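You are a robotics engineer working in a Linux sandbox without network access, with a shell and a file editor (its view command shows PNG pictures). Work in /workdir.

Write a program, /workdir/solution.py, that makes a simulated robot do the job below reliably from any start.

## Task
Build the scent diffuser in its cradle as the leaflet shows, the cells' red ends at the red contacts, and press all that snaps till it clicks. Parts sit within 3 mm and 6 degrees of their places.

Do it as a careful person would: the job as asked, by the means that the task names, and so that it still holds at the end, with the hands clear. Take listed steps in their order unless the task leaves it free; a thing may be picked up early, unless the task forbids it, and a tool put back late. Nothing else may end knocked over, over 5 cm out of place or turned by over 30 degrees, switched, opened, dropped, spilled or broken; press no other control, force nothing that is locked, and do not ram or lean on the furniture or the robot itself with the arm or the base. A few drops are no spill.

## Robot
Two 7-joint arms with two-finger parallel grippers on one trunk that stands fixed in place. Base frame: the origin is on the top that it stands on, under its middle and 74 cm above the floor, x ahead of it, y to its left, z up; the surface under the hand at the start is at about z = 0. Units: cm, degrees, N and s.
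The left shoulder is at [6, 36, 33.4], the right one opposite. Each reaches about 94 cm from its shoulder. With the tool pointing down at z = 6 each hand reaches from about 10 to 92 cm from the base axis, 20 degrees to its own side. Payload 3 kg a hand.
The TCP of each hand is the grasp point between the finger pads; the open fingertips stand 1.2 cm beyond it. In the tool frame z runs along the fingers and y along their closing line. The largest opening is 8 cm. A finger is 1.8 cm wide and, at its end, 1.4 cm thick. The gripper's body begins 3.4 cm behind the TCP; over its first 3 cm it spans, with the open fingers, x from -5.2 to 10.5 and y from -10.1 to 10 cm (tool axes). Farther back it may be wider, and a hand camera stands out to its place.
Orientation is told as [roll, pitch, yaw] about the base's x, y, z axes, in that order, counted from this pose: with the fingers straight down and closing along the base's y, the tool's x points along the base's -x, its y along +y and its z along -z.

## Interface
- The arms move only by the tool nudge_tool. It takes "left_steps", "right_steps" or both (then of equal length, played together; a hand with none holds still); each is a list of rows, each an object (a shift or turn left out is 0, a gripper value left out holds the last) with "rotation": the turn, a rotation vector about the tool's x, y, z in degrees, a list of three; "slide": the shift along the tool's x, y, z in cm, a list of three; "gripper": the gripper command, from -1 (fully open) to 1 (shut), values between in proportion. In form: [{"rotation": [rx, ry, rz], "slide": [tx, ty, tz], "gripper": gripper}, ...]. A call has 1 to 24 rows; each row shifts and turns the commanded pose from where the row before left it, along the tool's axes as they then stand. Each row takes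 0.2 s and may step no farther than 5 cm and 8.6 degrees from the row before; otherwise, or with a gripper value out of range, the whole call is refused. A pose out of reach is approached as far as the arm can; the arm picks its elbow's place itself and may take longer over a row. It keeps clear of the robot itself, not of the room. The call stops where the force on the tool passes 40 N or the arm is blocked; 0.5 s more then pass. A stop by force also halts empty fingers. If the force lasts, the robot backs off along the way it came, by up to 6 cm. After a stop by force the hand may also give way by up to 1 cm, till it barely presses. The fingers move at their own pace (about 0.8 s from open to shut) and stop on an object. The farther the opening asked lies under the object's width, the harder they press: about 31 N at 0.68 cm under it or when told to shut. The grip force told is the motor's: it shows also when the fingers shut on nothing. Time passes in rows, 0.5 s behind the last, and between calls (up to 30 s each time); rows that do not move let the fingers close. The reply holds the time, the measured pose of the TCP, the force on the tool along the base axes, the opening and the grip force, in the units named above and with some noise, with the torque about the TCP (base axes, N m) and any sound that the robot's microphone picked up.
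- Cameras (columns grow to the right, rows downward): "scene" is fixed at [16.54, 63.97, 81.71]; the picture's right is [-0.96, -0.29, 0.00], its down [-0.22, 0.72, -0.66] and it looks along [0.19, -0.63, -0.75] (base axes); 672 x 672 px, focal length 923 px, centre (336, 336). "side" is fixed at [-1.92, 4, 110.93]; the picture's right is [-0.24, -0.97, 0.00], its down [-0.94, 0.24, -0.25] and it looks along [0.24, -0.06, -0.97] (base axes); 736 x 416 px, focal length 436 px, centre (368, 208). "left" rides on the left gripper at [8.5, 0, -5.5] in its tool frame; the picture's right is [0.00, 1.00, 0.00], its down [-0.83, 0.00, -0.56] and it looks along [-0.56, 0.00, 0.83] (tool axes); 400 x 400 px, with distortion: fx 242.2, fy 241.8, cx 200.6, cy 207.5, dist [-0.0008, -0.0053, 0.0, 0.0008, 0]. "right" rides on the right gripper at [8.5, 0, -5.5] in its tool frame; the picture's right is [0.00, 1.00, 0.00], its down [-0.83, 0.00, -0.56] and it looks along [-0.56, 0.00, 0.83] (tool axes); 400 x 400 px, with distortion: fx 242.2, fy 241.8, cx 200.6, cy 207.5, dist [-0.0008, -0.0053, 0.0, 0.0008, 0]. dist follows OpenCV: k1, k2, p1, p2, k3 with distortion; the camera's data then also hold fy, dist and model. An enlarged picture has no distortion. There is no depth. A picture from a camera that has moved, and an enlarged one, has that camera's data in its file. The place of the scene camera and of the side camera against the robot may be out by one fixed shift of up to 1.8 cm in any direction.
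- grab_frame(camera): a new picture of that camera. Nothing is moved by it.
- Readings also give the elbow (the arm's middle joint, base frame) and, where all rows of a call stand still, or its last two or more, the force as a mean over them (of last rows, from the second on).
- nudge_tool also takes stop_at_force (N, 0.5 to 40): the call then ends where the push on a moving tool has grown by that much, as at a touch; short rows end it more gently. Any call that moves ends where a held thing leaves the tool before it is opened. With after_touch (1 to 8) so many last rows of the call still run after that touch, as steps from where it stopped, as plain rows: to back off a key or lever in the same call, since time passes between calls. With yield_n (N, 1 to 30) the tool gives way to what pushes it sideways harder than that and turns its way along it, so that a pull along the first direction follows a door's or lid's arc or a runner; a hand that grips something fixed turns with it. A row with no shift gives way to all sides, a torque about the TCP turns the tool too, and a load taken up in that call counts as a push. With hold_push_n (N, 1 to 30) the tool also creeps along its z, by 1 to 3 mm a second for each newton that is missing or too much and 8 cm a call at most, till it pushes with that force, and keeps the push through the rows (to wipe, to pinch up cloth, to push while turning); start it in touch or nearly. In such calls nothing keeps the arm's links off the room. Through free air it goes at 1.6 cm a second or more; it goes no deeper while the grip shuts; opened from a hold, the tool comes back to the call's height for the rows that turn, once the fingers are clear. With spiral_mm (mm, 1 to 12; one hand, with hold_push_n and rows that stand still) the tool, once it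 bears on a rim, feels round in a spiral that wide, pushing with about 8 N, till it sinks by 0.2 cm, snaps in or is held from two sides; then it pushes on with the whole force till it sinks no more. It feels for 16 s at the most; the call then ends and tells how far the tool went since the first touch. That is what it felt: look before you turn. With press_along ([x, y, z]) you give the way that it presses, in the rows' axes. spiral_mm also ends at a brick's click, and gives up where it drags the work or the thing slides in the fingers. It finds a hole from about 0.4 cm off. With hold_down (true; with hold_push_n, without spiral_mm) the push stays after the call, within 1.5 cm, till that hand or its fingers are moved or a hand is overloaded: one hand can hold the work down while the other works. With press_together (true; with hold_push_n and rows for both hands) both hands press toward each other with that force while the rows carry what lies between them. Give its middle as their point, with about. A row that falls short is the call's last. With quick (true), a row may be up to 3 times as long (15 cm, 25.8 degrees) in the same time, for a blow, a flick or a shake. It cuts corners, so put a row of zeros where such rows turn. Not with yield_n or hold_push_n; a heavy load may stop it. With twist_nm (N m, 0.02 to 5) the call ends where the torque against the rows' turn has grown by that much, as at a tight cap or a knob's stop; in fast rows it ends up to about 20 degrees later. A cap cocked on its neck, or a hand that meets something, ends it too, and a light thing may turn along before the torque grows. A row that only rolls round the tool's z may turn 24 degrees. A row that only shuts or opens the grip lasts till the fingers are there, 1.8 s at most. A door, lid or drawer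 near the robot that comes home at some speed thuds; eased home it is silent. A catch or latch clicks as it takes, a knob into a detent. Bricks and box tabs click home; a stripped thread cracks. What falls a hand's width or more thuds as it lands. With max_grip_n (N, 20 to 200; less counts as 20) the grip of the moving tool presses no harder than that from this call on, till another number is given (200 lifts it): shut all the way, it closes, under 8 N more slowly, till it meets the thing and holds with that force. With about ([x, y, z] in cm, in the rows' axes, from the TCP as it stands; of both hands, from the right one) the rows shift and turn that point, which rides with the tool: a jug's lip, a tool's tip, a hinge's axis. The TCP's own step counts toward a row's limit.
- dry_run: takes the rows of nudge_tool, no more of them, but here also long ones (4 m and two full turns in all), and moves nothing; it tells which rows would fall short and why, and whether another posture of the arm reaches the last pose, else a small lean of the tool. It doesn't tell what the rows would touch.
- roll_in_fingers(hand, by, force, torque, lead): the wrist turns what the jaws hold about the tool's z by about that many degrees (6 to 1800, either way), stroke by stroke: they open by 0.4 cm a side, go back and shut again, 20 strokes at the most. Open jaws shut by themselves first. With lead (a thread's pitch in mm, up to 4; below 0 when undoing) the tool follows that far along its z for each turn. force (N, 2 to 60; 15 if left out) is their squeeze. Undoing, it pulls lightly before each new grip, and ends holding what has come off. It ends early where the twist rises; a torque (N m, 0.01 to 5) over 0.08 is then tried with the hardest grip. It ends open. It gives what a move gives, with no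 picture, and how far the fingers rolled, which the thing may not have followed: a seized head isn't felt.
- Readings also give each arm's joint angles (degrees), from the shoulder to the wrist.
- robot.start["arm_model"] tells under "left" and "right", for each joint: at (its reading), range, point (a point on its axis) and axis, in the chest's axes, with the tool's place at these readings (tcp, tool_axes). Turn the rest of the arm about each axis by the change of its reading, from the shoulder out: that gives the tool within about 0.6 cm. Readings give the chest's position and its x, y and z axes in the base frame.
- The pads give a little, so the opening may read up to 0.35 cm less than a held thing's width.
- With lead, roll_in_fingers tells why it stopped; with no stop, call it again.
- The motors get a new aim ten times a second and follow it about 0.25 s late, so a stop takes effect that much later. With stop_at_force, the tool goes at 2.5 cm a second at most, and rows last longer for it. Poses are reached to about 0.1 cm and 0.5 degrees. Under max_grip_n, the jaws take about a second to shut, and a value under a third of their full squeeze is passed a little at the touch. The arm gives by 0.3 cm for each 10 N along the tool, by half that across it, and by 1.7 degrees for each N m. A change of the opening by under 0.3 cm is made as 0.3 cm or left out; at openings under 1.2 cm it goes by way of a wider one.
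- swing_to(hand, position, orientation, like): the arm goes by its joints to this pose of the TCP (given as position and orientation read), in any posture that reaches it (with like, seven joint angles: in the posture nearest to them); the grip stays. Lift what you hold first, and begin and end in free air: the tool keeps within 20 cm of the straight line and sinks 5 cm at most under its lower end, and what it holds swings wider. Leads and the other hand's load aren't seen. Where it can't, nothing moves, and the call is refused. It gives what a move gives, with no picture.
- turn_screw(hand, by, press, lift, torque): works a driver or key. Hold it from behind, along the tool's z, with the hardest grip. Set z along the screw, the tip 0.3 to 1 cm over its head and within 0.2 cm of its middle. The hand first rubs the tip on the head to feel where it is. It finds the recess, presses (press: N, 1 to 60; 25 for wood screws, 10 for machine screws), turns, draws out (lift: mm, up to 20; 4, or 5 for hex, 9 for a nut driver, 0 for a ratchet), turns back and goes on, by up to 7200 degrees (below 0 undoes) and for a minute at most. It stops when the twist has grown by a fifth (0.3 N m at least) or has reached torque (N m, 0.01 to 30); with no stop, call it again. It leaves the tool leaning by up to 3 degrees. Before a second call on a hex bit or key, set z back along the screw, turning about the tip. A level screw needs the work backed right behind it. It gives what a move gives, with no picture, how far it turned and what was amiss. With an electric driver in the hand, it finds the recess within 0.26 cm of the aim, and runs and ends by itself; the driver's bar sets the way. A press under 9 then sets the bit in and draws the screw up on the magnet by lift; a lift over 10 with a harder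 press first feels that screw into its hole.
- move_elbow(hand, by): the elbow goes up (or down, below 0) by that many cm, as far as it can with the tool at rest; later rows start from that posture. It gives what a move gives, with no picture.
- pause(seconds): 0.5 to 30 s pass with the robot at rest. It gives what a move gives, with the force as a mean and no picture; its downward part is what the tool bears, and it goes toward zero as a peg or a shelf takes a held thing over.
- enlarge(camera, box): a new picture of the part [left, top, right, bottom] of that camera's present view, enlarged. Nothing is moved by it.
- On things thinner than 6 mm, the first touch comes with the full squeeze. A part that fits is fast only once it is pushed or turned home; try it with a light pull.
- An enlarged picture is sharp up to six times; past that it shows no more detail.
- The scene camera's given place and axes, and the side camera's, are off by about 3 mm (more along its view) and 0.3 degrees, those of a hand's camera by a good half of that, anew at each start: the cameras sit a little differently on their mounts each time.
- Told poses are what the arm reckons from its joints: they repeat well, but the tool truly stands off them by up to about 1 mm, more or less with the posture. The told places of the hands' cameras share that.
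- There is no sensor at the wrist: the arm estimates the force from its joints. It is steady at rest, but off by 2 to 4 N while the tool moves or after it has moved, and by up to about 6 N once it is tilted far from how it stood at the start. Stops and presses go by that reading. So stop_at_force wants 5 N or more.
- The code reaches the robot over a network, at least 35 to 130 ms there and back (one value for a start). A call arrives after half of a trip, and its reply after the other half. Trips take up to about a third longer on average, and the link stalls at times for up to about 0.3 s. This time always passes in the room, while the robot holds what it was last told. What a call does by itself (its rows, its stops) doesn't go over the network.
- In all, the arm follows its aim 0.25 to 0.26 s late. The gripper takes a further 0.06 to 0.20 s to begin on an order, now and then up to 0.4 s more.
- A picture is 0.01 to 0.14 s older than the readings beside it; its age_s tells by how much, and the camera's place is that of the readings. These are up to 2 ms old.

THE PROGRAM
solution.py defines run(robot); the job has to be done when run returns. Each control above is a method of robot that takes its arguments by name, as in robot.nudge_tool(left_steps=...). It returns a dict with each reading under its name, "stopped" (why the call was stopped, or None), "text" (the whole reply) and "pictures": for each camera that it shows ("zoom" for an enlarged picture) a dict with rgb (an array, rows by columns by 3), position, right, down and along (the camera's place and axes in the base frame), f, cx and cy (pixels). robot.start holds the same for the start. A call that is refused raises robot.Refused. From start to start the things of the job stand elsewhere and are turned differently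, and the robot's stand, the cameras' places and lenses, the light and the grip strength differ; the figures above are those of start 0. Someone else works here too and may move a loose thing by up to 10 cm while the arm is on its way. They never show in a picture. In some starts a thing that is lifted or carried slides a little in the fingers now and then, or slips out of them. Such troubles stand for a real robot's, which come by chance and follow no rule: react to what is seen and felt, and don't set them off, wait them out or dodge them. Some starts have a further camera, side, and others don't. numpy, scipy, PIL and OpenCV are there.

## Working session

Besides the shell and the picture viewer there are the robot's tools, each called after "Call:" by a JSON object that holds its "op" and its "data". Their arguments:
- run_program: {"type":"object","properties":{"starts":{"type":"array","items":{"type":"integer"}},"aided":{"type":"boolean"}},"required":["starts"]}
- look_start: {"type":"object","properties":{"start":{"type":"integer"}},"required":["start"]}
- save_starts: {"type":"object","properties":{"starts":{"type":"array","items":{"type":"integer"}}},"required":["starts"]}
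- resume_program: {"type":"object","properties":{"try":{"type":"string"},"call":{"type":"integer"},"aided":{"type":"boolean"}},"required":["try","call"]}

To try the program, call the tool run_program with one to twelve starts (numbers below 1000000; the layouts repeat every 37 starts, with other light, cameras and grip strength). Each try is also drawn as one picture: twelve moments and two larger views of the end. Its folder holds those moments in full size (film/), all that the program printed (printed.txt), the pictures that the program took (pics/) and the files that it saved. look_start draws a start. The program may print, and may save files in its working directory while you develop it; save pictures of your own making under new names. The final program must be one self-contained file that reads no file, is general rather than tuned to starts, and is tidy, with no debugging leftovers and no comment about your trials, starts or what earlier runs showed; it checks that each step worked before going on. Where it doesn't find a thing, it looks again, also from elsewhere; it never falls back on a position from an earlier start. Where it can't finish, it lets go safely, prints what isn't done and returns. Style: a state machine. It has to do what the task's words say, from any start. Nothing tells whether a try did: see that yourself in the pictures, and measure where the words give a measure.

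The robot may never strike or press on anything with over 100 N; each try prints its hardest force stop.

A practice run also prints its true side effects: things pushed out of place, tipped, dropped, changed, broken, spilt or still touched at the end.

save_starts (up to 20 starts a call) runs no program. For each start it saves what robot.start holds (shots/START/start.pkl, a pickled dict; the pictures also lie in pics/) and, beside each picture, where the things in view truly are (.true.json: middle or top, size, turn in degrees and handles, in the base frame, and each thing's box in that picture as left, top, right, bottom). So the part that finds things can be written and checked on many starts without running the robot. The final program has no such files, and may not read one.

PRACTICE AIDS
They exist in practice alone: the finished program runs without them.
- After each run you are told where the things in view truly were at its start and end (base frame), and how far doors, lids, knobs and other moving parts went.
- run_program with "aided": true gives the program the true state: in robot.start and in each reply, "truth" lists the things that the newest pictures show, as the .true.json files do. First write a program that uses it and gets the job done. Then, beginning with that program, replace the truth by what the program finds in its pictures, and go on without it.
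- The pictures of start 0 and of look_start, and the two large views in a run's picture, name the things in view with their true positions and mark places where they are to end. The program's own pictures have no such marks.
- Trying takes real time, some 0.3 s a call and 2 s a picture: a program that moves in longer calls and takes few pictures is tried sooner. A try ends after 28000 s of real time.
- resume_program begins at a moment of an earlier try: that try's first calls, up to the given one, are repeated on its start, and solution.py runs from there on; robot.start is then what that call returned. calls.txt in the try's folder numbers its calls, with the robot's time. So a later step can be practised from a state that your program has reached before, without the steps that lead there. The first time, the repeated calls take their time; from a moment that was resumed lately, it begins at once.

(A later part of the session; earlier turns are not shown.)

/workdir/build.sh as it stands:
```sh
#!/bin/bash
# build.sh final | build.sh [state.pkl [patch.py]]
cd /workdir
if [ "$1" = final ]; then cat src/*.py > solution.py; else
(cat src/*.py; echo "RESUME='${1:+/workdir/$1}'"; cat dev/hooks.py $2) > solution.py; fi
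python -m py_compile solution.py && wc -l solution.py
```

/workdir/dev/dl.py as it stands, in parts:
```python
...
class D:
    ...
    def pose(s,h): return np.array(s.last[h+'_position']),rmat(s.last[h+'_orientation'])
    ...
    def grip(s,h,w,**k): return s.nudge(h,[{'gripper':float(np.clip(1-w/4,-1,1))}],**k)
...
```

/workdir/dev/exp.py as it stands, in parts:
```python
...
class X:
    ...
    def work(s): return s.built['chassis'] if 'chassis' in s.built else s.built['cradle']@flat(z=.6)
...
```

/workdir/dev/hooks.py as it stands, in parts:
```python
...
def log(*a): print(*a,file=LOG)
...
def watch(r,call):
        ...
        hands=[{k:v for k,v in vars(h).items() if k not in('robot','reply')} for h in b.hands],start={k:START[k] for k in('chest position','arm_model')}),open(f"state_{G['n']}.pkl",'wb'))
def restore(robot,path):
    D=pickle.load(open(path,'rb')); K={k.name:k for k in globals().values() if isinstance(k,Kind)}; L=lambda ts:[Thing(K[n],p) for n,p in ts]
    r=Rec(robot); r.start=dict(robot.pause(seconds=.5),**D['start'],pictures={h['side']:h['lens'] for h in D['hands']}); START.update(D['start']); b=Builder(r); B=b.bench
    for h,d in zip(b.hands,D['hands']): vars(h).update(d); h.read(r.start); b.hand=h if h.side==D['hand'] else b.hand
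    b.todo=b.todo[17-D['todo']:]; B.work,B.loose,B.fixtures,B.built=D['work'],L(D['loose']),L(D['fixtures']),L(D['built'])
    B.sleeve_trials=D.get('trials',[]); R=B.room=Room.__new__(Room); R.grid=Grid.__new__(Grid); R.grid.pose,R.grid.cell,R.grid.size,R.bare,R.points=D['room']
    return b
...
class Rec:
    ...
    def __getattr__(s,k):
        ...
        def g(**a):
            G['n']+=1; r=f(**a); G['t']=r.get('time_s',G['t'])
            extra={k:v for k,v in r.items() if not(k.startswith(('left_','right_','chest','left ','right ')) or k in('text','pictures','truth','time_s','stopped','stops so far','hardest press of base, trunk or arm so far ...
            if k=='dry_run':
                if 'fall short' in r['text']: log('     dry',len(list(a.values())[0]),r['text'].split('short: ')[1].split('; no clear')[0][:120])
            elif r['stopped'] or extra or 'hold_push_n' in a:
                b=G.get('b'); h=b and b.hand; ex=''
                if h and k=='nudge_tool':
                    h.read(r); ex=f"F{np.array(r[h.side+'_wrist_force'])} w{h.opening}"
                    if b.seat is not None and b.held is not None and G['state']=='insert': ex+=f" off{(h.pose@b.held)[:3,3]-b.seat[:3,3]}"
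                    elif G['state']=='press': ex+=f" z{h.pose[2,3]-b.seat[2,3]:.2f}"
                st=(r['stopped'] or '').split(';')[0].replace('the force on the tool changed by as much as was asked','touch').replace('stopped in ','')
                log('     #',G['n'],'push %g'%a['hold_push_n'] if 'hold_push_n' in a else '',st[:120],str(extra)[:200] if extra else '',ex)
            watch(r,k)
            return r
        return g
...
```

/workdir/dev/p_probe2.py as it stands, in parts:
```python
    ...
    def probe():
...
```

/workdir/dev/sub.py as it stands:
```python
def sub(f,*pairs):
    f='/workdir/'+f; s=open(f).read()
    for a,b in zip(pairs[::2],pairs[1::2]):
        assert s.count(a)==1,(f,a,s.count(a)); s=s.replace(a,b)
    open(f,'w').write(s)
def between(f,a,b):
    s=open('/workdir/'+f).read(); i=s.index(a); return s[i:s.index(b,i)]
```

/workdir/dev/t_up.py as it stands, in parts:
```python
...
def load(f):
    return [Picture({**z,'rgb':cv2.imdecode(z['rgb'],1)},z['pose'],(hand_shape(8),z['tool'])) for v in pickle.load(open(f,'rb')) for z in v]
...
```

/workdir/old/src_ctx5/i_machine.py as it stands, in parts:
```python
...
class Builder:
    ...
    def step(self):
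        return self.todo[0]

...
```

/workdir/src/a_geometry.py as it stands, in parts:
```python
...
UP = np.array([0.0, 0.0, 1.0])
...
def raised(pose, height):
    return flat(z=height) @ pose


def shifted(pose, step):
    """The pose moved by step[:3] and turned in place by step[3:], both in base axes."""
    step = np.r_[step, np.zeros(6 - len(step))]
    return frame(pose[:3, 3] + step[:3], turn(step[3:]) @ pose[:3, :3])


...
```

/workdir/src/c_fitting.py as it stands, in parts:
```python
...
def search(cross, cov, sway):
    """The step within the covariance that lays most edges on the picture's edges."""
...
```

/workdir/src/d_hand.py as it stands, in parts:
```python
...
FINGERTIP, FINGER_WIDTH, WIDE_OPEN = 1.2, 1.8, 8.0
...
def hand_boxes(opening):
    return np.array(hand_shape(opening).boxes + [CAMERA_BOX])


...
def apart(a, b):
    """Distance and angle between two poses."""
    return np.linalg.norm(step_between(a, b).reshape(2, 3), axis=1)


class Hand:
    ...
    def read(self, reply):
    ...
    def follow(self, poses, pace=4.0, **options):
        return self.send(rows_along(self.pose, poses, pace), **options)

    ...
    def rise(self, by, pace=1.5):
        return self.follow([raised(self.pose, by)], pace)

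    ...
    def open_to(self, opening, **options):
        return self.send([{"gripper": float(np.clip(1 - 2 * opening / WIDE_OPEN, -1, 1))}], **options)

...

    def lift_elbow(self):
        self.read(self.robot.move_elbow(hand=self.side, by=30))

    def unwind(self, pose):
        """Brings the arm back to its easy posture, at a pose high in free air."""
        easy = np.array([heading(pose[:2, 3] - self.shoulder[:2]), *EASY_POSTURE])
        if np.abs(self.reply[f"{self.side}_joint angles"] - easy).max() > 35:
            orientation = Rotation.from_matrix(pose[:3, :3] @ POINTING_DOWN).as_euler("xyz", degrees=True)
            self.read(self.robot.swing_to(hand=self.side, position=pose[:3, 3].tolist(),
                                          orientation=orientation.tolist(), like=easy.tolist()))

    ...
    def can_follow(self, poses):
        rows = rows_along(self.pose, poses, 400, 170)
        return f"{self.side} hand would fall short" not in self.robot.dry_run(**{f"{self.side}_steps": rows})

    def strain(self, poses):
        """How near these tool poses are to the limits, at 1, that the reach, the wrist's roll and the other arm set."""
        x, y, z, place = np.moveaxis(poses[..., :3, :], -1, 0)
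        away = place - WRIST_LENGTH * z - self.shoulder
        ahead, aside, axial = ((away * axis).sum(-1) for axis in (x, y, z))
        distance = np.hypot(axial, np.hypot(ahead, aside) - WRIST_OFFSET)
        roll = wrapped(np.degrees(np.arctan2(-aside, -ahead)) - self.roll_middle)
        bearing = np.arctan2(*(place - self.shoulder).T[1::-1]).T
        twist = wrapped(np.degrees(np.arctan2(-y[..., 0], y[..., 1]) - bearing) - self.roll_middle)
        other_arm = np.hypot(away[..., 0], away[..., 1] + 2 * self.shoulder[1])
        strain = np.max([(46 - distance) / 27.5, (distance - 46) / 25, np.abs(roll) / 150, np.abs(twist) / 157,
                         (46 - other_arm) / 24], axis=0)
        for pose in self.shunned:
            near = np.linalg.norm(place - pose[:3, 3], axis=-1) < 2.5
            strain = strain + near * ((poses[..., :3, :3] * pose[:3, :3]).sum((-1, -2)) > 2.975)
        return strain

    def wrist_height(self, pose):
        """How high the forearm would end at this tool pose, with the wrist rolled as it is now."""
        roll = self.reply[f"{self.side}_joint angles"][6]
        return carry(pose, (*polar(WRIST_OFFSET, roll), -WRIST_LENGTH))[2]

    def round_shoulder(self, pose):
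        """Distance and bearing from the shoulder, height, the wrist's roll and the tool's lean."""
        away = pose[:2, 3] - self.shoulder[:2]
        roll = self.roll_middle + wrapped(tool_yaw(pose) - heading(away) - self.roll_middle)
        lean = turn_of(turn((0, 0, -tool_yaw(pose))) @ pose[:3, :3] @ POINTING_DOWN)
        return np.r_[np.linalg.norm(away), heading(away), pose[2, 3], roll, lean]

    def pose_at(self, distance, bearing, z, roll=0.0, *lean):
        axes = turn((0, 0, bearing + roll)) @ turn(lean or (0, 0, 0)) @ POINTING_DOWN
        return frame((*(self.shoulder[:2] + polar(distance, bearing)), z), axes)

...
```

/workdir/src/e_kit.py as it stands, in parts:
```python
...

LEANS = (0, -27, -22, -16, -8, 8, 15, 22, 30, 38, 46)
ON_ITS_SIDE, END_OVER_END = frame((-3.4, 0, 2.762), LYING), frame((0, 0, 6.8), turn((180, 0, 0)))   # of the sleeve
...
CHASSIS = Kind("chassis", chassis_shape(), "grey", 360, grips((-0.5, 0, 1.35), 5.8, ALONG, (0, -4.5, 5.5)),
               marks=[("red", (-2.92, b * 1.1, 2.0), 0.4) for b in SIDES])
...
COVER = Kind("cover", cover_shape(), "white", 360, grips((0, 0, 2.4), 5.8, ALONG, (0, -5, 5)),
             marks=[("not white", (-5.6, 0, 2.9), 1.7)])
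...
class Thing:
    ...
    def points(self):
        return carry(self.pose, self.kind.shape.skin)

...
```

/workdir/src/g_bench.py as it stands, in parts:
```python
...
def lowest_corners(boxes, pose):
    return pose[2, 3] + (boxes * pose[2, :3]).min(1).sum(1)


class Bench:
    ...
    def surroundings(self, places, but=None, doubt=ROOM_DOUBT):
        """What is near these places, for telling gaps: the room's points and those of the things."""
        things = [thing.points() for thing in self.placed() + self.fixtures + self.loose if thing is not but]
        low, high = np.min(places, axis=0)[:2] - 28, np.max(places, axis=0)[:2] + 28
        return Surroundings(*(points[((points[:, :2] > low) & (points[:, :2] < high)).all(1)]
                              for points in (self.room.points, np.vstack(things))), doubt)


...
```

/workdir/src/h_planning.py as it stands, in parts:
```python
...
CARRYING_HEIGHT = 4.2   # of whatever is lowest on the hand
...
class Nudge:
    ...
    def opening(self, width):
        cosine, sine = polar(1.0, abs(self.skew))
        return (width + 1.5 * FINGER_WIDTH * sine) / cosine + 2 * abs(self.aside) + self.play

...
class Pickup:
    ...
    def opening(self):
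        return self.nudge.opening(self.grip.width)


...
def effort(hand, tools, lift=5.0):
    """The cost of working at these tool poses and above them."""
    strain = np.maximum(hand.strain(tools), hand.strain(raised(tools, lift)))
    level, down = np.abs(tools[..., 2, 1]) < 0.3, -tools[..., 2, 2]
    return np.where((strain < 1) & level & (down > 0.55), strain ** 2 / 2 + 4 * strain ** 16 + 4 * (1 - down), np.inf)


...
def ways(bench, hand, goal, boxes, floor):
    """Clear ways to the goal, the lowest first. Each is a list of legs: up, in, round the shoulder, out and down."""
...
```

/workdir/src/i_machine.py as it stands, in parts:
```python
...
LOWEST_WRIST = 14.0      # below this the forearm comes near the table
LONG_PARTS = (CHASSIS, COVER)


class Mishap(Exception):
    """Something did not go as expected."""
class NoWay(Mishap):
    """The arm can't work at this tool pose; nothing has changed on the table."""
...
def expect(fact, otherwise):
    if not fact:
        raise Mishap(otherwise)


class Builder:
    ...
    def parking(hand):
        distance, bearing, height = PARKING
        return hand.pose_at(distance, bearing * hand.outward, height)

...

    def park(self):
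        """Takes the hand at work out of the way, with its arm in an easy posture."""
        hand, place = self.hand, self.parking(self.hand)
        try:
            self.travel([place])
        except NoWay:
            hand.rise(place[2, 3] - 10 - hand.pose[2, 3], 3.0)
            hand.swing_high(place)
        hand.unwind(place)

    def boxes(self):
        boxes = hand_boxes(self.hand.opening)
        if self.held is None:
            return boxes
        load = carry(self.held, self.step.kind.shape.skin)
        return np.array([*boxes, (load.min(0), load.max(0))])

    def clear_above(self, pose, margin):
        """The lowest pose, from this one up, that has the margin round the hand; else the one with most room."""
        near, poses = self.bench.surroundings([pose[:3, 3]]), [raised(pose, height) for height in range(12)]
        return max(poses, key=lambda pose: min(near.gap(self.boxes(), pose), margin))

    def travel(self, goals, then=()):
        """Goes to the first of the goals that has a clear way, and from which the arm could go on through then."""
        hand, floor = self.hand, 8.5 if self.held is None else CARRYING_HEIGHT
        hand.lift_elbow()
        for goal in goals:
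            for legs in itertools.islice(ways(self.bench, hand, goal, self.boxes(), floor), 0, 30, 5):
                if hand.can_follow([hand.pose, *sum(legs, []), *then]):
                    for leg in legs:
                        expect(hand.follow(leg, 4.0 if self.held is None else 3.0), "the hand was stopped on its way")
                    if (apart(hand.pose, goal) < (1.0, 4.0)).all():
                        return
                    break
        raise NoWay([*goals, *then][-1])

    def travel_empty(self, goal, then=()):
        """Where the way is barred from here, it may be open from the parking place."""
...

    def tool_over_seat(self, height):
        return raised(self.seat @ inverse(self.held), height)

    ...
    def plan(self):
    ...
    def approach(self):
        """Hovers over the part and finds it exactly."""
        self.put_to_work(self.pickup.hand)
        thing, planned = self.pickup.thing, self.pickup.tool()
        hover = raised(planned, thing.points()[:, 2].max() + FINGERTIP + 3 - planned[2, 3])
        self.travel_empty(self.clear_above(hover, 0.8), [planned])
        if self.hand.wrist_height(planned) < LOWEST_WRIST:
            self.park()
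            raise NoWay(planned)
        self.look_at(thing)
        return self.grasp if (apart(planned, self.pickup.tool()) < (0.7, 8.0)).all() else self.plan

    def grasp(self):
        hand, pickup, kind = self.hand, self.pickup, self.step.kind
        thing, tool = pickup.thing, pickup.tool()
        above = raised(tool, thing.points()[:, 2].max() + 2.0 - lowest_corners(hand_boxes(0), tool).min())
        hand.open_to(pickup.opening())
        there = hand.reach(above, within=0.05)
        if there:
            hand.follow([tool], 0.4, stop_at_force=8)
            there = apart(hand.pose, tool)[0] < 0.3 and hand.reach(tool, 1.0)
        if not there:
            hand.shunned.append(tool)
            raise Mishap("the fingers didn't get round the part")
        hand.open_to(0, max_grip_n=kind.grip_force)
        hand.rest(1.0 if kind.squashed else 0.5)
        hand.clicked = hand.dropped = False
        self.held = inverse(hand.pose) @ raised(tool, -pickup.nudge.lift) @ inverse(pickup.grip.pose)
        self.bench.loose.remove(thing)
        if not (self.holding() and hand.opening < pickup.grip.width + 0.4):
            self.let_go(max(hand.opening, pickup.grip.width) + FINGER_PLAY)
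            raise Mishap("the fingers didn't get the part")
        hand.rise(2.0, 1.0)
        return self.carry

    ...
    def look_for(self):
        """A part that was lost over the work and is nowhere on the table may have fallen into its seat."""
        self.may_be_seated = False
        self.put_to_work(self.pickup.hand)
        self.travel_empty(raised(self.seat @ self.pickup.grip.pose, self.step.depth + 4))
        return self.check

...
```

```bash
cd /workdir; grep -l "head pan" runs/0[23]*/log.txt | tr '\n' ' '; echo; awk '/== step 11/{p=1} p' runs/031_start63/log.txt | grep -v -e stock -e wedge | cut -c1-200 | head -22 | grep -v "dry"; awk '/== step 16/{p=1} p' runs/033_start101/log.txt | grep -v -e stock -e wedge -e "head pan" -e dry| cut -c1-220 | head -12
cat > tmp/pr.py <<'EOF'
import pickle,re,numpy as np
P=pickle.load(open('/workdir/runs/033_start65/probe.pkl','rb'))
print(len(P))
for side,yaw,lean,T,st,gap,g2,n,r in P:
    m=re.search(r'fall short: (.*?)\(row (\d+): (.*?); short by ([\d.]+) cm and ([\d.]+)',r)
    if not m: print(side,yaw,lean,'st%.2f gap%.1f %.1f'%(st,gap,g2),'OK')
    elif float(m[4])<1.0 and int(m[2])>=n-1: print(side,yaw,lean,'st%.2f gap%.1f %.1f'%(st,gap,g2),m[1],n,m[3][-20:],m[4],m[5])
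EOF
python tmp/pr.py | head -50
```

```text
runs/033_start101/log.txt 
== step 11 speed knob call 864 t 829 real 922
  plan knob left cost 6.0 at [ 20.3  -28.8    1.75] yaw -15 lean 22 final True call 864
    091_knob_approach_at s0.53 n180 p1 d[-0.24 -0.    0.04  0.05 -0.03 -0.  ]
  !! grasp: the fingers didn't get round the part call 883 t 866 (array([ 20.11, -28.8 ,   5.66]), 2.59, [46.3, 54.1, 33.8, 88.1, -10.4, 56.6, 62.8])
  found 6/6 in 7s cap(49,-37)0.48 sleeve(37,-30)0.45 knob(20,-29)0.41 pad(32,-54)0.31 bundle(50,-63)0.28 cup(43,-76)0.26
  plan knob left cost 6.0 at [ 20.3  -26.8    1.75] yaw -0 lean 22 final True call 935
    092_knob_approach_at s0.52 n180 p1 d[-0.24 -0.02  0.02  0.04  0.02 -0.  ]
  !! grasp: the fingers didn't get round the part call 947 t 950 (array([ 20.09, -26.83,   4.43]), 6.6, [14.5, 95.9, 81.7, 93.4, -75.1, 75.6, 104.7])
  found 6/6 in 6s cap(49,-37)0.49 sleeve(37,-30)0.46 knob(20,-29)0.40 pad(32,-54)0.29 bundle(50,-63)0.28 cup(43,-76)0.26
  plan knob right cost 3.9 at [ 21.31 -28.81   1.78] yaw 90 lean 46 final False call 999
    093_knob_approach_at s0.37 n137 p1 d[-0.11 -0.03 -0.    0.04  0.03 -0.  ] #0 of [0.37 0.37]
     ~ moved #1014 grasp speed knob [ 20.1 -28.8   0.8] y-53.0 t0 -> [ 21.2 -28.9   0.8] y-53.0 t0
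    094_knob_carry_held s0.54 n98 p1 d[ 0.06 -0.05 -0.08 -0.21 -5.11  0.  ] #1 of [0.46 0.54 0.45 0.44]
  carry cost 8.1 stage [31.46 -7.05  0.  ] [-36.4, -45.9, 121.6, 169.8, 42.7, 44.8, -59.5]
    095_knob_set_down_held s0.55 n99 p1 d[-0.06 -0.02 -0.05 -0.1  -0.04  0.  ]
     # 1028  row 5 (right hand): touch  F[-1.4 -3.3  1.9] w1.8
    TRUE speed knob [-28.9    1.93   0.2 ] y7 t0 
  plan knob left cost 0.0 at [31.46 -7.05  1.5 ] yaw -90 lean 0 final True call 1031
    096_knob_approach_at s0.55 n183 p1 d[-0.01  0.01  0.03 -0.    0.06  0.  ]
    097_knob_carry_held s0.62 n132 p1 d[-0.06 -0.1   0.16  0.04  0.5  -0.  ]
  carry cost 1.3 seat [36.6, 77.3, 65.5, 64.4, -67.3, 74.3, 95.3]
== step 16 vent cap call 1324 t 1196 real 1392
  plan cap right cost 1.5 at [ 33.81 -42.42   1.9 ] yaw -262 lean 0 final True call 1324
  !! approach: no way to the place call 1340 t 1221 (array([ 33.72, -42.4 ,   7.29]), 8.01, [57.4, -5.3, -81.2, 173.6, -32.5, 9.5, -90.0])
  plan cap right cost 1.5 at [ 33.81 -42.42   1.9 ] yaw -244 lean 0 final True call 1340
  !! approach: no way to the place call 1357 t 1240 (array([ 33.81, -42.46,   7.14]), 8.01, [61.1, -4.1, -83.9, 173.8, -30.3, 8.1, -109.2])
  plan cap right cost 1.5 at [ 33.81 -42.42   1.9 ] yaw -28 lean 0 final True call 1357
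    131_cap_approach_at s0.82 n437 p4 d[-0.06  0.11 -0.09  0.01  0.12  0.32]
    132_cap_carry_held s0.83 n387 p4 d[ 0.01  0.    0.06 -0.19  0.07 -0.08]
  !! carry: no way to the place call 1388 t 1263 (array([ 33.74, -42.27,   3.91]), 5.47, [132.0, -11.9, -162.1, 167.1, -66.3, 3.9, 63.2])
    133_cap_carry_held s0.83 n391 p4 d[-0.03 -0.02 -0.01 -0.16 -0.09  0.12]
  !! carry: no way to the place call 1399 t 1265 (array([ 33.75, -42.29,   3.91]), 5.47, [131.9, -11.9, -162.0, 167.1, -66.3, 3.9, 63.2])
    134_cap_carry_held s0.84 n388 p4 d[ 0.02  0.01 -0.01  0.19 -0.01 -0.12]
161
left 40 54 st1.07 gap1.8 -0.8 OK
left 50 54 st1.14 gap2.1 -1.2 OK
left 70 54 st1.04 gap1.9 0.4 OK
left 80 54 st1.14 gap1.6 0.4 OK
right 40 54 st0.75 gap1.8 -0.8 OK
right 50 54 st0.74 gap2.1 -1.2 OK
right 60 54 st0.74 gap2.2 -0.0 OK
right 70 54 st0.75 gap1.9 0.4 OK
right 80 54 st0.76 gap1.6 0.4 OK
```

View /workdir/runs/033_start100/film.png

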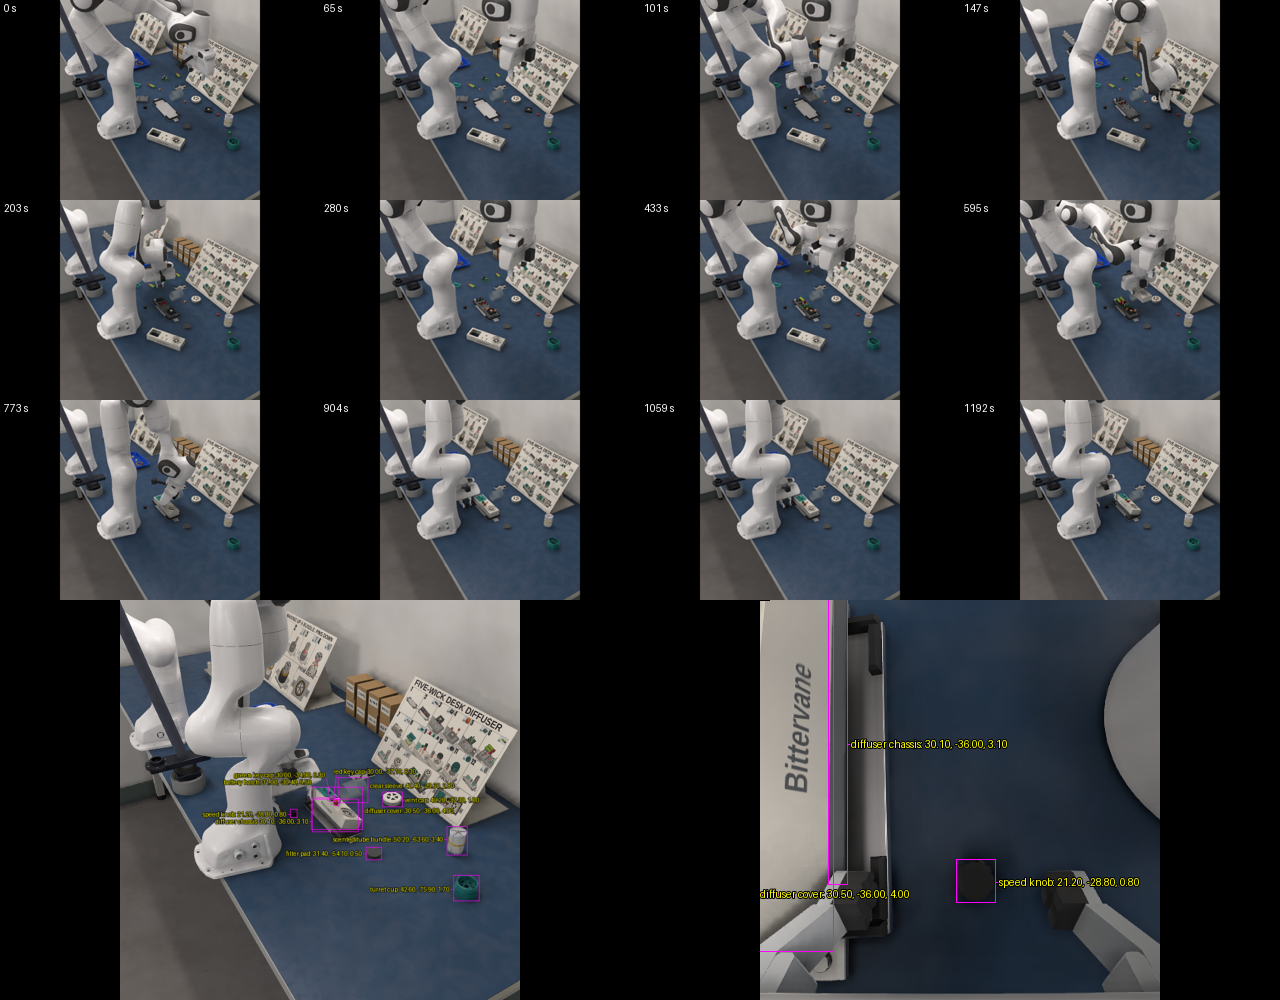

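```bash
cd /workdir && grep -n -A8 "^def shifted\|^def step_between\|^def raised" src/a_geometry.py | grep -v '^--' | cut -c1-150 | grep -v "^[0-9]*-$"; cd dev && python - <<'EOF'
from sub import *
old=between('src/i_machine.py',"    def park(self):","    def boxes(self):")
sub('src/i_machine.py',old,'''    def park(self):
        """Takes the hand at work out of the way, with its arm in an easy posture."""
        hand, place = self.hand, self.parking(self.hand)
        while not self.take_a_way([place]) and hand.pose[2, 3] < FREE_AIR:
            self.work_up_to(hand.pose[2, 3] + 5)
        hand.unwind(place)

''')
old=between('src/i_machine.py',"    def travel(self, goals","    def tool_over_seat")
sub('src/i_machine.py',old,'''    def take_a_way(self, goals, then=()):
        """Goes to the first of the goals that has a clear way, and from which the arm could go on through then."""
        hand, floor = self.hand, 8.5 if self.held is None else CARRYING_HEIGHT
        hand.lift_elbow()
        for goal in goals:
            for legs in itertools.islice(ways(self.bench, hand, goal, self.boxes(), floor), 0, 30, 5):
                if hand.can_follow([hand.pose, *sum(legs, []), *then]):
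                    for leg in legs:
                        expect(hand.follow(leg, 4.0 if self.held is None else 3.0), "the hand was stopped on its way")
                    if (apart(hand.pose, goal) < (1.0, 4.0)).all():
                        return True
                    break
        return False

    def travel(self, goals, work):
        """Goes to one of the goals, to work from there at the pose; a barred way may be open from the parking place."""
        for last_try in (False, True):
            parked = apart(self.hand.pose, self.parking(self.hand))[0] < 3
            if self.take_a_way(goals, [*work, raised(work[-1], 3)]):
                return
            if apart(self.hand.pose, self.parking(self.hand))[0] > 3:
                self.park()
            if parked or last_try:
                raise NoWay(work[-1])

    def work_up_to(self, height):
        """Gains height by short steps toward free air, each clear and one that a cramped arm can make."""
        hand, boxes = self.hand, self.boxes()
        for attempt in range(16):
            if hand.pose[2, 3] > height - 0.5:
                return
            start, near = hand.pose, self.bench.surroundings([hand.pose[:3, 3]])
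            free = hand.pose_at(48, hand.round_shoulder(start)[1], 45)[:3, 3]
            margin = min(0.5, near.gap(boxes, start)) - 0.05
            steps = sorted((shifted(start, step) for step in WRIGGLES),
                           key=lambda pose: np.linalg.norm(pose[:3, 3] - free) + 10 * hand.strain(pose))
            clear = (pose for pose in steps if near.gap(boxes, pose) > margin and hand.can_follow([pose]))
            hand.follow([next(clear, start)], 1.0, stop_at_force=10)
            if apart(hand.pose, start)[0] < 0.5:
                hand.move_elbow(8 * (-1) ** attempt)
        raise Mishap("the arm is stuck")

    def lift(self, by, pace=1.5):
        height = self.hand.pose[2, 3] + by
        self.hand.rise(by, pace)
        self.work_up_to(height)

    def let_go(self, opening):
        self.hand.open_to(opening)
        self.held = None
        self.lift(4.0)
        self.hand.open_to(WIDE_OPEN)

''')
sub('src/i_machine.py',
"        hand.lift_elbow()\n","        hand.move_elbow(30)\n",
"self.travel_empty(self.clear_above(hover, 0.8), [planned])","self.travel([self.clear_above(hover, 0.8)], [planned])",
"        hand.rise(2.0, 1.0)\n        return self.carry","        self.lift(2.0, 1.0)\n        return self.carry",
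"        self.travel_empty(raised(self.seat @ self.pickup.grip.pose, self.step.depth + 4))\n","        over = raised(self.seat @ self.pickup.grip.pose, self.step.depth + 4)\n        self.travel([over], [over])\n",
"LONG_PARTS = (CHASSIS, COVER)\n","""FREE_AIR = 32.0          # above all that stands on the table
WRIGGLES = [np.array([x, y, z, *tilt, 0]) for x, y in itertools.product((-2.5, 0, 2.5), repeat=2) for z in (0.4, 2.5)
            for tilt in [(0, 0), (6, 0), (-6, 0), (0, 6), (0, -6)]]
LONG_PARTS = (CHASSIS, COVER)
""")
sub('src/d_hand.py',
'''    def lift_elbow(self):
        self.read(self.robot.move_elbow(hand=self.side, by=30))''','''    def move_elbow(self, by):
        self.read(self.robot.move_elbow(hand=self.side, by=by))''',
"""        if np.abs(self.reply[f"{self.side}_joint angles"] - easy).max() > 35:""",
"""        if np.abs(self.reply[f"{self.side}_joint angles"] - easy).max() > 35 or apart(self.pose, pose)[0] > 3:""")
sub('src/e_kit.py',"22, 30, 38, 46)","22, 30, 38, 46, 54)")
sub('dev/hooks.py',
"def restore(robot,path):\n    D=pickle.load(open(path,'rb'));",
"def restore(robot,path):\n    D=min((pickle.load(open('/workdir/'+p.replace('/workdir/',''),'rb')) for p in path.split(',')),key=lambda D:sum(np.linalg.norm(h['pose'][:3,3]-robot.start[h['side']+'_position']) for h in D['hands']));",
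"'taken','elbow')","'taken','elbow','head pan, tilt')",
"            watch(r,k)\n","            if G.get('trace') and k in('nudge_tool','move_elbow','swing_to'): s_=G['b'].hand.side; log('       >',G['n'],k[:5],sys._getframe(3).f_code.co_name,np.array(r[s_+'_position']),np.array(r[s_+'_orientation']).round().astype(int),np.array(r[s_+'_joint angles']).round().astype(int))\n            watch(r,k)\n")
EOF
cd /workdir; cat > dev/p_trace.py <<'EOF'
def patch(b):
    G['trace']=1; n=len(b.todo); plan=b.plan
    def plan2(): return plan() if len(b.todo)==n else None
    plan2.__name__='plan'; b.plan=plan2
    return plan2
EOF
ls runs/033_start100/state_8* runs/033_start101/state_13*; ./build.sh runs/033_start100/state_823.pkl,runs/033_start101/state_1357.pkl dev/p_trace.py
```

```text
45:def raised(pose, height):
46-    return flat(z=height) @ pose
49:def shifted(pose, step):
50-    """The pose moved by step[:3] and turned in place by step[3:], both in base axes."""
51-    step = np.r_[step, np.zeros(6 - len(step))]
52-    return frame(pose[:3, 3] + step[:3], turn(step[3:]) @ pose[:3, :3])
55:def step_between(start, end):
56-    return np.r_[end[:3, 3] - start[:3, 3], turn_of(end[:3, :3] @ start[:3, :3].T)]
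59-def heading(vector):
60-    return float(np.degrees(np.arctan2(vector[1], vector[0])))
63-def wrapped(angle, period=360.0):
runs/033_start100/state_806.pkl
runs/033_start100/state_816.pkl
runs/033_start100/state_823.pkl
runs/033_start101/state_1324.pkl
runs/033_start101/state_1340.pkl
runs/033_start101/state_1357.pkl
2136 solution.py
```

Call:
{"op": "resume_program", "data": {"try": "033_start100", "call": 823, "aided": true}}

```text
start 100: the program ran to its end; ended at 878 s after 44 calls; force stops 0; side effects: none; picture: runs/034_start100/film.png
truly, at the start (base frame, cm): diffuser chassis middle [17.7, -18.0, 1.6], turned -33.0 degrees; small fan middle [49.8, -48.3, 0.5], turned -134.0 degrees; circuit board middle [46.0, -7.4, 1.4], turned -144.0 degrees; filter pad middle [31.4, -54.1, 0.5], turned 22.0 degrees; scented tube bundle middle [50.2, -63.6, 3.4], turned 84.0 degrees; fan retainer middle [36.4, -16.7, 0.5], turned -152.0 degrees; fan retainer middle [42.8, -35.3, 0.5], turned -72.0 degrees; battery cell middle [33.9, -10.7, 0.7], turned 111.0 degrees; battery cell middle [55.8, -7.6, 0.7], turned 88.0 degrees; diffuser cover middle [16.8, -57.5, 1.7], turned -57.0 degrees; battery hatch middle [25.9, -4.8, 0.8], turned 126.0 degrees; speed knob middle [20.1, -28.8, 0.8], turned -53.0 degrees; green key cap middle [47.1, -68.5, 0.6], turned 132.0 degrees; red key cap middle [51.5, -54.5, 0.6], turned -130.0 degrees; turret cup middle [42.6, -75.9, 1.7], turned -20.0 degrees; clear sleeve middle [40.4, -29.6, 2.8], turned -83.0 degrees
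truly, at the end (base frame, cm): diffuser chassis middle [29.6, -36.0, 2.2], turned -90.0 degrees; small fan middle [29.6, -41.5, 2.6], turned 90.0 degrees; circuit board middle [29.6, -36.0, 4.0], turned -89.0 degrees; filter pad middle [31.4, -54.1, 0.5], turned 22.0 degrees; scented tube bundle middle [50.2, -63.6, 3.4], turned 84.0 degrees; fan retainer middle [31.2, -43.1, 3.6], turned 118.0 degrees; battery cell middle [30.7, -30.4, 2.9], turned -90.0 degrees; battery cell middle [28.5, -30.4, 2.9], turned -90.0 degrees; diffuser cover middle [29.6, -36.0, 3.2], turned -90.0 degrees; battery hatch middle [29.5, -30.4, 4.8], turned 90.0 degrees; speed knob middle [20.1, -28.8, 0.8], turned -53.0 degrees; green key cap middle [28.3, -34.9, 5.1], turned 177.0 degrees; red key cap middle [28.3, -37.1, 5.1], turned 48.0 degrees; turret cup middle [42.6, -75.9, 1.7], turned -20.0 degrees; clear sleeve middle [40.4, -29.6, 2.8], turned -83.0 degrees; vent cap middle [49.2, -37.3, 1.0], turned 101.0 degrees
Not done: speed knob, filter pad, turret cup, tube bundle, clear sleeve, vent cap
```

```bash
cd /workdir; d=$(ls -d runs/034* | head -1); echo $d; grep -v "^     dry" $d/log.txt | cut -c1-170 | head -70; grep -c dry $d/log.txt
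```

```text
runs/034_start100
== step 11 speed knob call 0 t 0 real 0
  plan knob right cost 2.4 at [ 20.13 -28.79   1.73] yaw -270 lean 54 final False call 0
       > 1 move_ park [22.08 70.42 43.96] [ 0  0 65] [-51 -33 -11 134  -6  78   6]
       > 3 nudge take_a_way [22.08 70.42 43.96] [ 0  0 65] [-51 -33 -11 134  -6  78   6]
       > 4 swing put_to_work [22.04 70.45 44.01] [ 0  0 65] [ 14 -65 -49 130 -44 101  43]
       > 5 move_ travel [ 22.26 -70.53  43.94] [  0   0 -65] [-44 -34 -17 134 -10  79   9]
       > 7 nudge take_a_way [ 20.19 -28.87   9.83] [ 0 54 90] [ 16  -2  39 171 -30  63  -8]
       > 8 nudge take_a_way [ 20.17 -28.84   8.7 ] [ 0 54 90] [ 16   2  38 170 -34  62  -5]
    001_knob_approach_at s0.54 n96 p1 d[ 0.01 -0.14  0.08 -0.03 -0.01  0.  ]
       > 10 nudge grasp [ 20.21 -28.87   8.71] [ 0 54 90] [ 16   2  38 170 -34  62  -4]
       > 11 nudge reach [ 20.21 -28.86   4.96] [ 0 54 90] [103  17 -43 168 -20  48 -13]
       > 12 nudge reach [ 20.19 -28.87   4.99] [ 0 54 90] [103  17 -43 169 -20  48 -13]
       > 13 nudge reach [ 20.19 -28.86   4.99] [ 0 54 90] [103  17 -43 169 -20  48 -13]
       > 14 nudge reach [ 20.19 -28.86   4.99] [ 0 54 90] [103  17 -43 169 -20  48 -13]
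       > 15 nudge grasp [ 20.19 -28.86   4.99] [ 0 54 90] [103  17 -43 169 -20  48 -13]
  !! grasp: the fingers didn't get round the part call 15 t 840 (array([ 20.19, -28.86,   4.99]), 2.61, [103.4, 16.9, -42.8, 168.6, -20.3, 48.2, -12.6])
       > 17 nudge let_go [ 20.19 -28.86   4.99] [ 0 54 90] [103  17 -43 169 -20  48 -13]
       > 18 nudge rise [ 20.18 -28.88   5.07] [ 0 54 90] [104  17 -43 169 -20  48 -12]
       > 20 nudge work_up_to [ 22.62 -26.4    7.51] [ 0 60 90] [103  17 -42 161 -20  61 -15]
       > 22 nudge work_up_to [ 25.18 -23.84  10.03] [ 0 66 90] [102  20 -42 153 -20  72 -18]
       > 23 nudge let_go [ 25.18 -23.85  10.02] [ 0 66 90] [102  20 -42 153 -20  72 -18]
       > 24 move_ park [ 25.17 -23.84  10.02] [ 0 66 90] [ 90  17 -31 153 -23  73 -14]
       > 26 nudge take_a_way [ 25.17 -23.89  11.07] [ 0 66 90] [ 91  15 -32 153 -24  75 -14]
       > 27 nudge take_a_way [ 26.9  -65.51  40.51] [  0   7 -48] [ 12 -53 -48 134 -34  94  29]
       > 28 nudge take_a_way [ 22.14 -70.41  44.02] [  0   0 -65] [  4 -56 -46 132 -37  93  36]
       > 29 swing survey [ 22.07 -70.45  43.98] [  0   0 -65] [-63 -33  -2 134  -1  78   1]
  !! CRASH Traceback (most recent call last):
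  File "solution.py", line 2121, in run
    state=state()
  File "solution.py", line 1751, in survey
    hand.swing_high(hand.pose_at(distance, bearing * hand.outward, height, 0, 0, lean, 0))
    ~~~~~~~~~~~~~~~^^^^^^^^^^^^^^^^^^^^^^^^^^^^^^^^^^^^^^^^^^^^^^^^^^^^^^^^^^^^^^^^^^^^^^^
  File "solution.py", line 670, in swing_high
    return self.follow(self.arc(self.round_shoulder(self.pose), self.round_shoulder(pose)), 4.8)
           ~~~~~~~~~~~^^^^^^^^^^^^^^^^^^^^^^^^^^^^^^^^^^^^^^^^^^^^^^^^^^^^^^^^^^^^^^^^^^^^^^^^^^
  File "solution.py", line 656, in follow
    return self.send(rows_along(self.pose, poses, pace), **options)
           ~~~~~~~~~^^^^^^^^^^^^^^^^^^^^^^^^^^^^^^^^^^^^^^^^^^^^^^^
  File "solution.py", line 651, in send
    if self.read(self.robot.nudge_tool(**{f"{self.side}_steps": rows[first:first + 24]}, **options))["stopped"]:
                 ~~~~~~~~~~~~~~~~~~~~~^^^^^^^^^^^^^^^^^^^^^^^^^^^^^^^^^^^^^^^^^^^^^^^^^^^^^^^^^^^^^
  File "solution.py", line 2077, in g
    if G.get('trace') and k in('nudge_tool','move_elbow','swing_to'): s_=G['b'].hand.side; log('       >',G['n'],k[:5],sys._getframe(3).f_code.co_name,np.array(r[s_+'_pos
                                                                         ^^^^^^^^^^^^^^^^
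AttributeError: 'NoneType' object has no attribute 'side'

  !! survey: 'NoneType' object has no attribute 'side' call 30 t 865 None
  !! CRASH Traceback (most recent call last):
  File "solution.py", line 2121, in run
    state=state()
  File "solution.py", line 1751, in survey
    hand.swing_high(hand.pose_at(distance, bearing * hand.outward, height, 0, 0, lean, 0))
    ~~~~~~~~~~~~~~~^^^^^^^^^^^^^^^^^^^^^^^^^^^^^^^^^^^^^^^^^^^^^^^^^^^^^^^^^^^^^^^^^^^^^^^
  File "solution.py", line 670, in swing_high
    return self.follow(self.arc(self.round_shoulder(self.pose), self.round_shoulder(pose)), 4.8)
           ~~~~~~~~~~~^^^^^^^^^^^^^^^^^^^^^^^^^^^^^^^^^^^^^^^^^^^^^^^^^^^^^^^^^^^^^^^^^^^^^^^^^^
  File "solution.py", line 656, in follow
    return self.send(rows_along(self.pose, poses, pace), **options)
           ~~~~~~~~~^^^^^^^^^^^^^^^^^^^^^^^^^^^^^^^^^^^^^^^^^^^^^^^
  File "solution.py", line 651, in send
    if self.read(self.robot.nudge_tool(**{f"{self.side}_steps": rows[first:first + 24]}, **options))["stopped"]:
                 ~~~~~~~~~~~~~~~~~~~~~^^^^^^^^^^^^^^^^^^^^^^^^^^^^^^^^^^^^^^^^^^^^^^^^^^^^^^^^^^^^^
  File "solution.py", line 2077, in g
    if G.get('trace') and k in('nudge_tool','move_elbow','swing_to'): s_=G['b'].hand.side; log('       >',G['n'],k[:5],sys._getframe(3).f_code.co_name,np.array(r[s_+'_pos
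                                                                         ^^^^^^^^^^^^^^^^
AttributeError: 'NoneType' object has no attribute 'side'

  !! survey: 'NoneType' object has no attribute 'side' call 31 t 867 None
  !! CRASH Traceback (most recent call last):
  File "solution.py", line 2121, in run
0
```

```bash
cd /workdir/dev && python - <<'EOF'
from sub import *
sub('dev/hooks.py',"if G.get('trace') and k in(","if G.get('trace') and G['b'].hand and k in(")
sub('src/i_machine.py',
"self.take_a_way(goals, [*work, raised(work[-1], 3)])","self.take_a_way(goals, work)",
"""        hover = raised(planned, thing.points()[:, 2].max() + FINGERTIP + 3 - planned[2, 3])
""","""        hover = self.way_in(thing.points()[:, 2].max() + FINGERTIP + 3 - planned[2, 3])
""",
"""        above = raised(tool, thing.points()[:, 2].max() + 2.0 - lowest_corners(hand_boxes(0), tool).min())
""","""        above = self.way_in(thing.points()[:, 2].max() + 2.0 - lowest_corners(hand_boxes(0), tool).min())
""",
"""            hand.shunned.append(tool)
            raise Mishap("the fingers didn't get round the part")
""","""            self.let_go(pickup.opening())
            raise NoWay(tool, "the fingers didn't get round the part")
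""",
"""    def tool_over_seat(self, height):""",'''    def way_in(self, height):
        """The pose this high over the grip: straight above it, or back along the fingers where that eases the arm."""
        tool, boxes = self.pickup.tool(), hand_boxes(self.pickup.opening())
        near, slant = self.bench.surroundings([tool[:3, 3]], self.pickup.thing), tool[:3, 2] / tool[2, 2]
        eases = self.hand.strain(raised(tool, 5)) > max(0.7, self.hand.strain(shifted(tool, 5 * slant)) + 0.04)
        margin = min(0.5, near.gap(boxes, tool)) - 0.05
        clear = eases and all(near.gap(boxes, shifted(tool, back * slant)) > margin for back in range(1, 7))
        return shifted(tool, height * (slant if clear else UP))

    def tool_over_seat(self, height):''')
old=between('src/d_hand.py',"        strain = np.max([(46 - distance)","    def wrist_height")
sub('src/d_hand.py',old,'''        return np.max([(46 - distance) / 26, (distance - 46) / 25, np.abs(roll) / 150, np.abs(twist) / 157,
                       (46 - other_arm) / 24], axis=0)

    def reluctance(self, poses):
        """The cost of trying these tool poses again, or poses near those that have failed."""
        cost = 0
        for pose in self.shunned:
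            shift = np.linalg.norm(poses[..., :3, 3] - pose[:3, 3], axis=-1)
            angle = np.degrees(np.linalg.norm(poses[..., :3, :3] - pose[:3, :3], axis=(-2, -1)) / np.sqrt(2))
            cost = cost + np.where((shift < 0.7) & (angle < 5), np.inf, 3.0 * ((shift < 3) & (angle < 20)))
        return cost

''')
sub('src/h_planning.py',
"""    return np.where((strain < 1) & level & (down > 0.55), strain ** 2 / 2 + 4 * strain ** 16 + 4 * (1 - down), np.inf)
""","""    cost = strain ** 2 / 2 + 4 * strain ** 16 + 4 * (1 - down) + hand.reluctance(tools)
    return np.where((strain < 1) & level & (down > 0.55), cost, np.inf)
""")
EOF
cd /workdir; ./build.sh runs/033_start100/state_823.pkl,runs/033_start101/state_1357.pkl dev/p_trace.py
```

```text
2151 solution.py
```

Call:
{"op": "resume_program", "data": {"try": "033_start100", "call": 823, "aided": true}}

```text
start 100: the program ran to its end; ended at 921 s after 85 calls; force stops 0; side effects: none; picture: runs/035_start100/film.png
truly, at the start (base frame, cm): diffuser chassis middle [17.7, -18.0, 1.6], turned -33.0 degrees; small fan middle [49.8, -48.3, 0.5], turned -134.0 degrees; circuit board middle [46.0, -7.4, 1.4], turned -144.0 degrees; filter pad middle [31.4, -54.1, 0.5], turned 22.0 degrees; scented tube bundle middle [50.2, -63.6, 3.4], turned 84.0 degrees; fan retainer middle [36.4, -16.7, 0.5], turned -152.0 degrees; fan retainer middle [42.8, -35.3, 0.5], turned -72.0 degrees; battery cell middle [33.9, -10.7, 0.7], turned 111.0 degrees; battery cell middle [55.8, -7.6, 0.7], turned 88.0 degrees; diffuser cover middle [16.8, -57.5, 1.7], turned -57.0 degrees; battery hatch middle [25.9, -4.8, 0.8], turned 126.0 degrees; speed knob middle [20.1, -28.8, 0.8], turned -53.0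 degrees; green key cap middle [47.1, -68.5, 0.6], turned 132.0 degrees; red key cap middle [51.5, -54.5, 0.6], turned -130.0 degrees; turret cup middle [42.6, -75.9, 1.7], turned -20.0 degrees; clear sleeve middle [40.4, -29.6, 2.8], turned -83.0 degrees
truly, at the end (base frame, cm): diffuser chassis middle [29.6, -36.0, 2.2], turned -90.0 degrees; small fan middle [29.6, -41.5, 2.6], turned 90.0 degrees; filter pad middle [31.4, -54.1, 0.5], turned 22.0 degrees; scented tube bundle middle [50.2, -63.6, 3.4], turned 84.0 degrees; diffuser cover middle [29.6, -36.0, 3.2], turned -90.0 degrees; battery hatch middle [29.5, -30.4, 4.8], turned 90.0 degrees; speed knob middle [30.3, -36.0, 5.3], turned 7.0 degrees; green key cap middle [28.2, -34.9, 5.1], turned 177.0 degrees; red key cap middle [28.3, -37.1, 5.1], turned 47.0 degrees; turret cup middle [42.6, -75.9, 1.7], turned -20.0 degrees; clear sleeve middle [40.4, -29.6, 2.8], turned -83.0 degrees; vent cap middle [49.2, -37.3, 1.0], turned 101.0 degrees; leaflet middle [66.4, -36.0, 13.3], turned -90.0 degrees
```

```bash
cd /workdir; d=$(ls -d runs/035* | head -1); echo $d; grep -v "^     dry" $d/log.txt | grep -v " reach \| rise \|_look\|  [0-9][0-9][0-9]_" | cut -c1-150 | head -48; grep -c dry $d/log.txt
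```

```text
runs/035_start100
== step 11 speed knob call 0 t 0 real 0
  plan knob right cost 2.7 at [ 20.13 -28.79   1.73] yaw -270 lean 54 final False call 0
       > 1 move_ park [22.08 70.42 43.96] [ 0  0 65] [-51 -33 -11 134  -6  78   6]
       > 3 nudge take_a_way [22.08 70.42 43.96] [ 0  0 65] [-51 -33 -11 134  -6  78   6]
       > 4 swing put_to_work [22.06 70.43 44.  ] [ 0  0 65] [ 14 -65 -49 130 -44 101  44]
       > 5 move_ travel [ 22.26 -70.53  43.94] [  0   0 -65] [-44 -34 -17 134 -10  79   9]
       > 7 nudge take_a_way [ 20.23 -23.36   9.77] [-1 54 90] [ 19   6  41 162 -29  68  -4]
       > 8 nudge take_a_way [ 20.14 -23.39   5.73] [ 0 54 90] [ 20  17  36 159 -38  65   5]
       > 10 nudge grasp [ 20.15 -23.41   5.68] [ 0 54 90] [ 20  17  36 159 -38  65   5]
       > 12 nudge grasp [ 20.14 -28.73   1.84] [ 0 54 90] [ 19  24  27 163 -52  59  12]
       > 17 nudge grasp [ 20.14 -28.8    1.81] [-1 54 90] [ 57  21  -4 164 -38  49   3]
  carry cost 8.6 stage [ 35. -10.   0.] [56.9, 15.6, -3.5, 166.1, -36.9, 52.3, 0.7]
       > 21 move_ travel [ 20.14 -28.81   3.77] [-1 54 89] [ 57  16  -4 166 -37  52   1]
       > 23 nudge take_a_way [ 20.12 -28.85   7.13] [ 0 54 90] [ 57   6  -2 169 -34  58  -3]
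       > 24 nudge take_a_way [35.   -9.8   7.04] [ 0 51 80] [ 53  28  -1 125 -21  75 -13]
       > 25 nudge take_a_way [35.04 -9.96  4.49] [ 0 51 80] [ 54  32  -3 124 -21  72 -13]
       > 28 nudge set_down [35.09 -9.97  1.8 ] [ 0 51 79] [ 54  36  -3 122 -21  70 -12]
       > 29 nudge let_go [35.09 -9.97  1.79] [ 1 51 80] [ 54  36  -2 122 -21  70 -12]
       > 31 nudge let_go [35.02 -9.98  5.82] [ 0 51 79] [ 54  30  -2 124 -21  74 -13]
    TRUE speed knob [-26.1    5.75   0.2 ] y27 t0 
  plan knob left cost 0.0 at [ 35.  -10.    1.5] yaw -70 lean 0 final True call 31
       > 32 move_ park [35.02 -9.99  5.81] [ 0 51 79] [ 54  30  -2 124 -21  74 -13]
       > 34 nudge take_a_way [ 35.   -10.     9.99] [ 0 51 80] [ 54  24  -2 126 -21  78 -14]
       > 35 nudge take_a_way [ 22.18 -70.3   44.08] [  0   0 -65] [-14 -44 -37 133 -24  85  24]
       > 36 swing put_to_work [ 22.07 -70.46  44.04] [  0   0 -65] [-63 -33  -2 134  -1  78   1]
       > 37 move_ travel [22.07 70.42 43.97] [ 0  0 65] [-50 -33 -12 134  -6  79   6]
       > 39 nudge take_a_way [47.98  7.43 16.32] [  0   0 -44] [  2  10  32 135  -9  36  -3]
       > 40 nudge take_a_way [34.62 -9.97  9.62] [  0   0 -70] [ 23  26  33 128 -27  33   6]
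       > 41 nudge take_a_way [ 35.01 -10.08   5.78] [  0   0 -70] [ 26  32  29 126 -31  29   9]
       > 43 nudge grasp [ 35.02 -10.05   5.76] [  0   0 -70] [ 26  32  29 126 -31  29   9]
       > 45 nudge grasp [35.17 -9.83  1.44] [  0   0 -70] [ 30  37  24 124 -36  25  13]
       > 50 nudge grasp [35.09 -9.83  1.45] [  0   0 -70] [ 30  37  24 124 -36  25  12]
       > 54 move_ travel [35.11 -9.86  3.41] [  0   0 -70] [ 35  33  20 126 -26  25   6]
       > 56 nudge take_a_way [35.13 -9.85  5.76] [  0   0 -70] [ 33  30  22 127 -24  27   5]
       > 57 nudge take_a_way [ 30.2  -36.13   9.05] [0 0 0] [ 36  80  70  64 -72  77  96]
  carry cost 1.3 seat [36.0, 80.1, 69.8, 63.8, -72.2, 76.9, 96.1]
       > 76 nudge insert [ 30.26 -36.04   6.11] [0 0 0] [ 36  82  68  64 -72  74  96]
     # 77 push 8   F[ 1.1 -0.7  8.2] w1.79 off[-0.03  0.01 -0.01]
       > 77 nudge insert [ 30.26 -36.02   6.1 ] [0 0 0] [ 36  82  68  64 -72  74  96]
     # 78 push 15  {'heard': 'snap'} F[ 0.2  2.  14.9] w1.79 off[-0.02 -0.05 -0.11]
       > 78 nudge insert [ 30.27 -36.08   6.  ] [0 0 0] [ 36  82  68  64 -72  74  96]
       > 79 nudge let_go [ 30.27 -36.08   6.  ] [0 0 0] [ 36  82  67  63 -72  74  96]
       > 82 nudge work_up_to [ 30.13 -33.49  11.81] [0 6 1] [ 28  78  74  72 -68  78  96]
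       > 83 nudge let_go [ 30.21 -33.49  11.8 ] [0 6 1] [ 28  78  74  72 -68  78  96]
    TRUE speed knob [0.02 0.65 4.7 ] y96 t0 clicked
== step 12 filter pad call 84 t 921 real 89
END todo 5 call 84 t 921 real 89
cpu 6.780830784 MB 140
0
```

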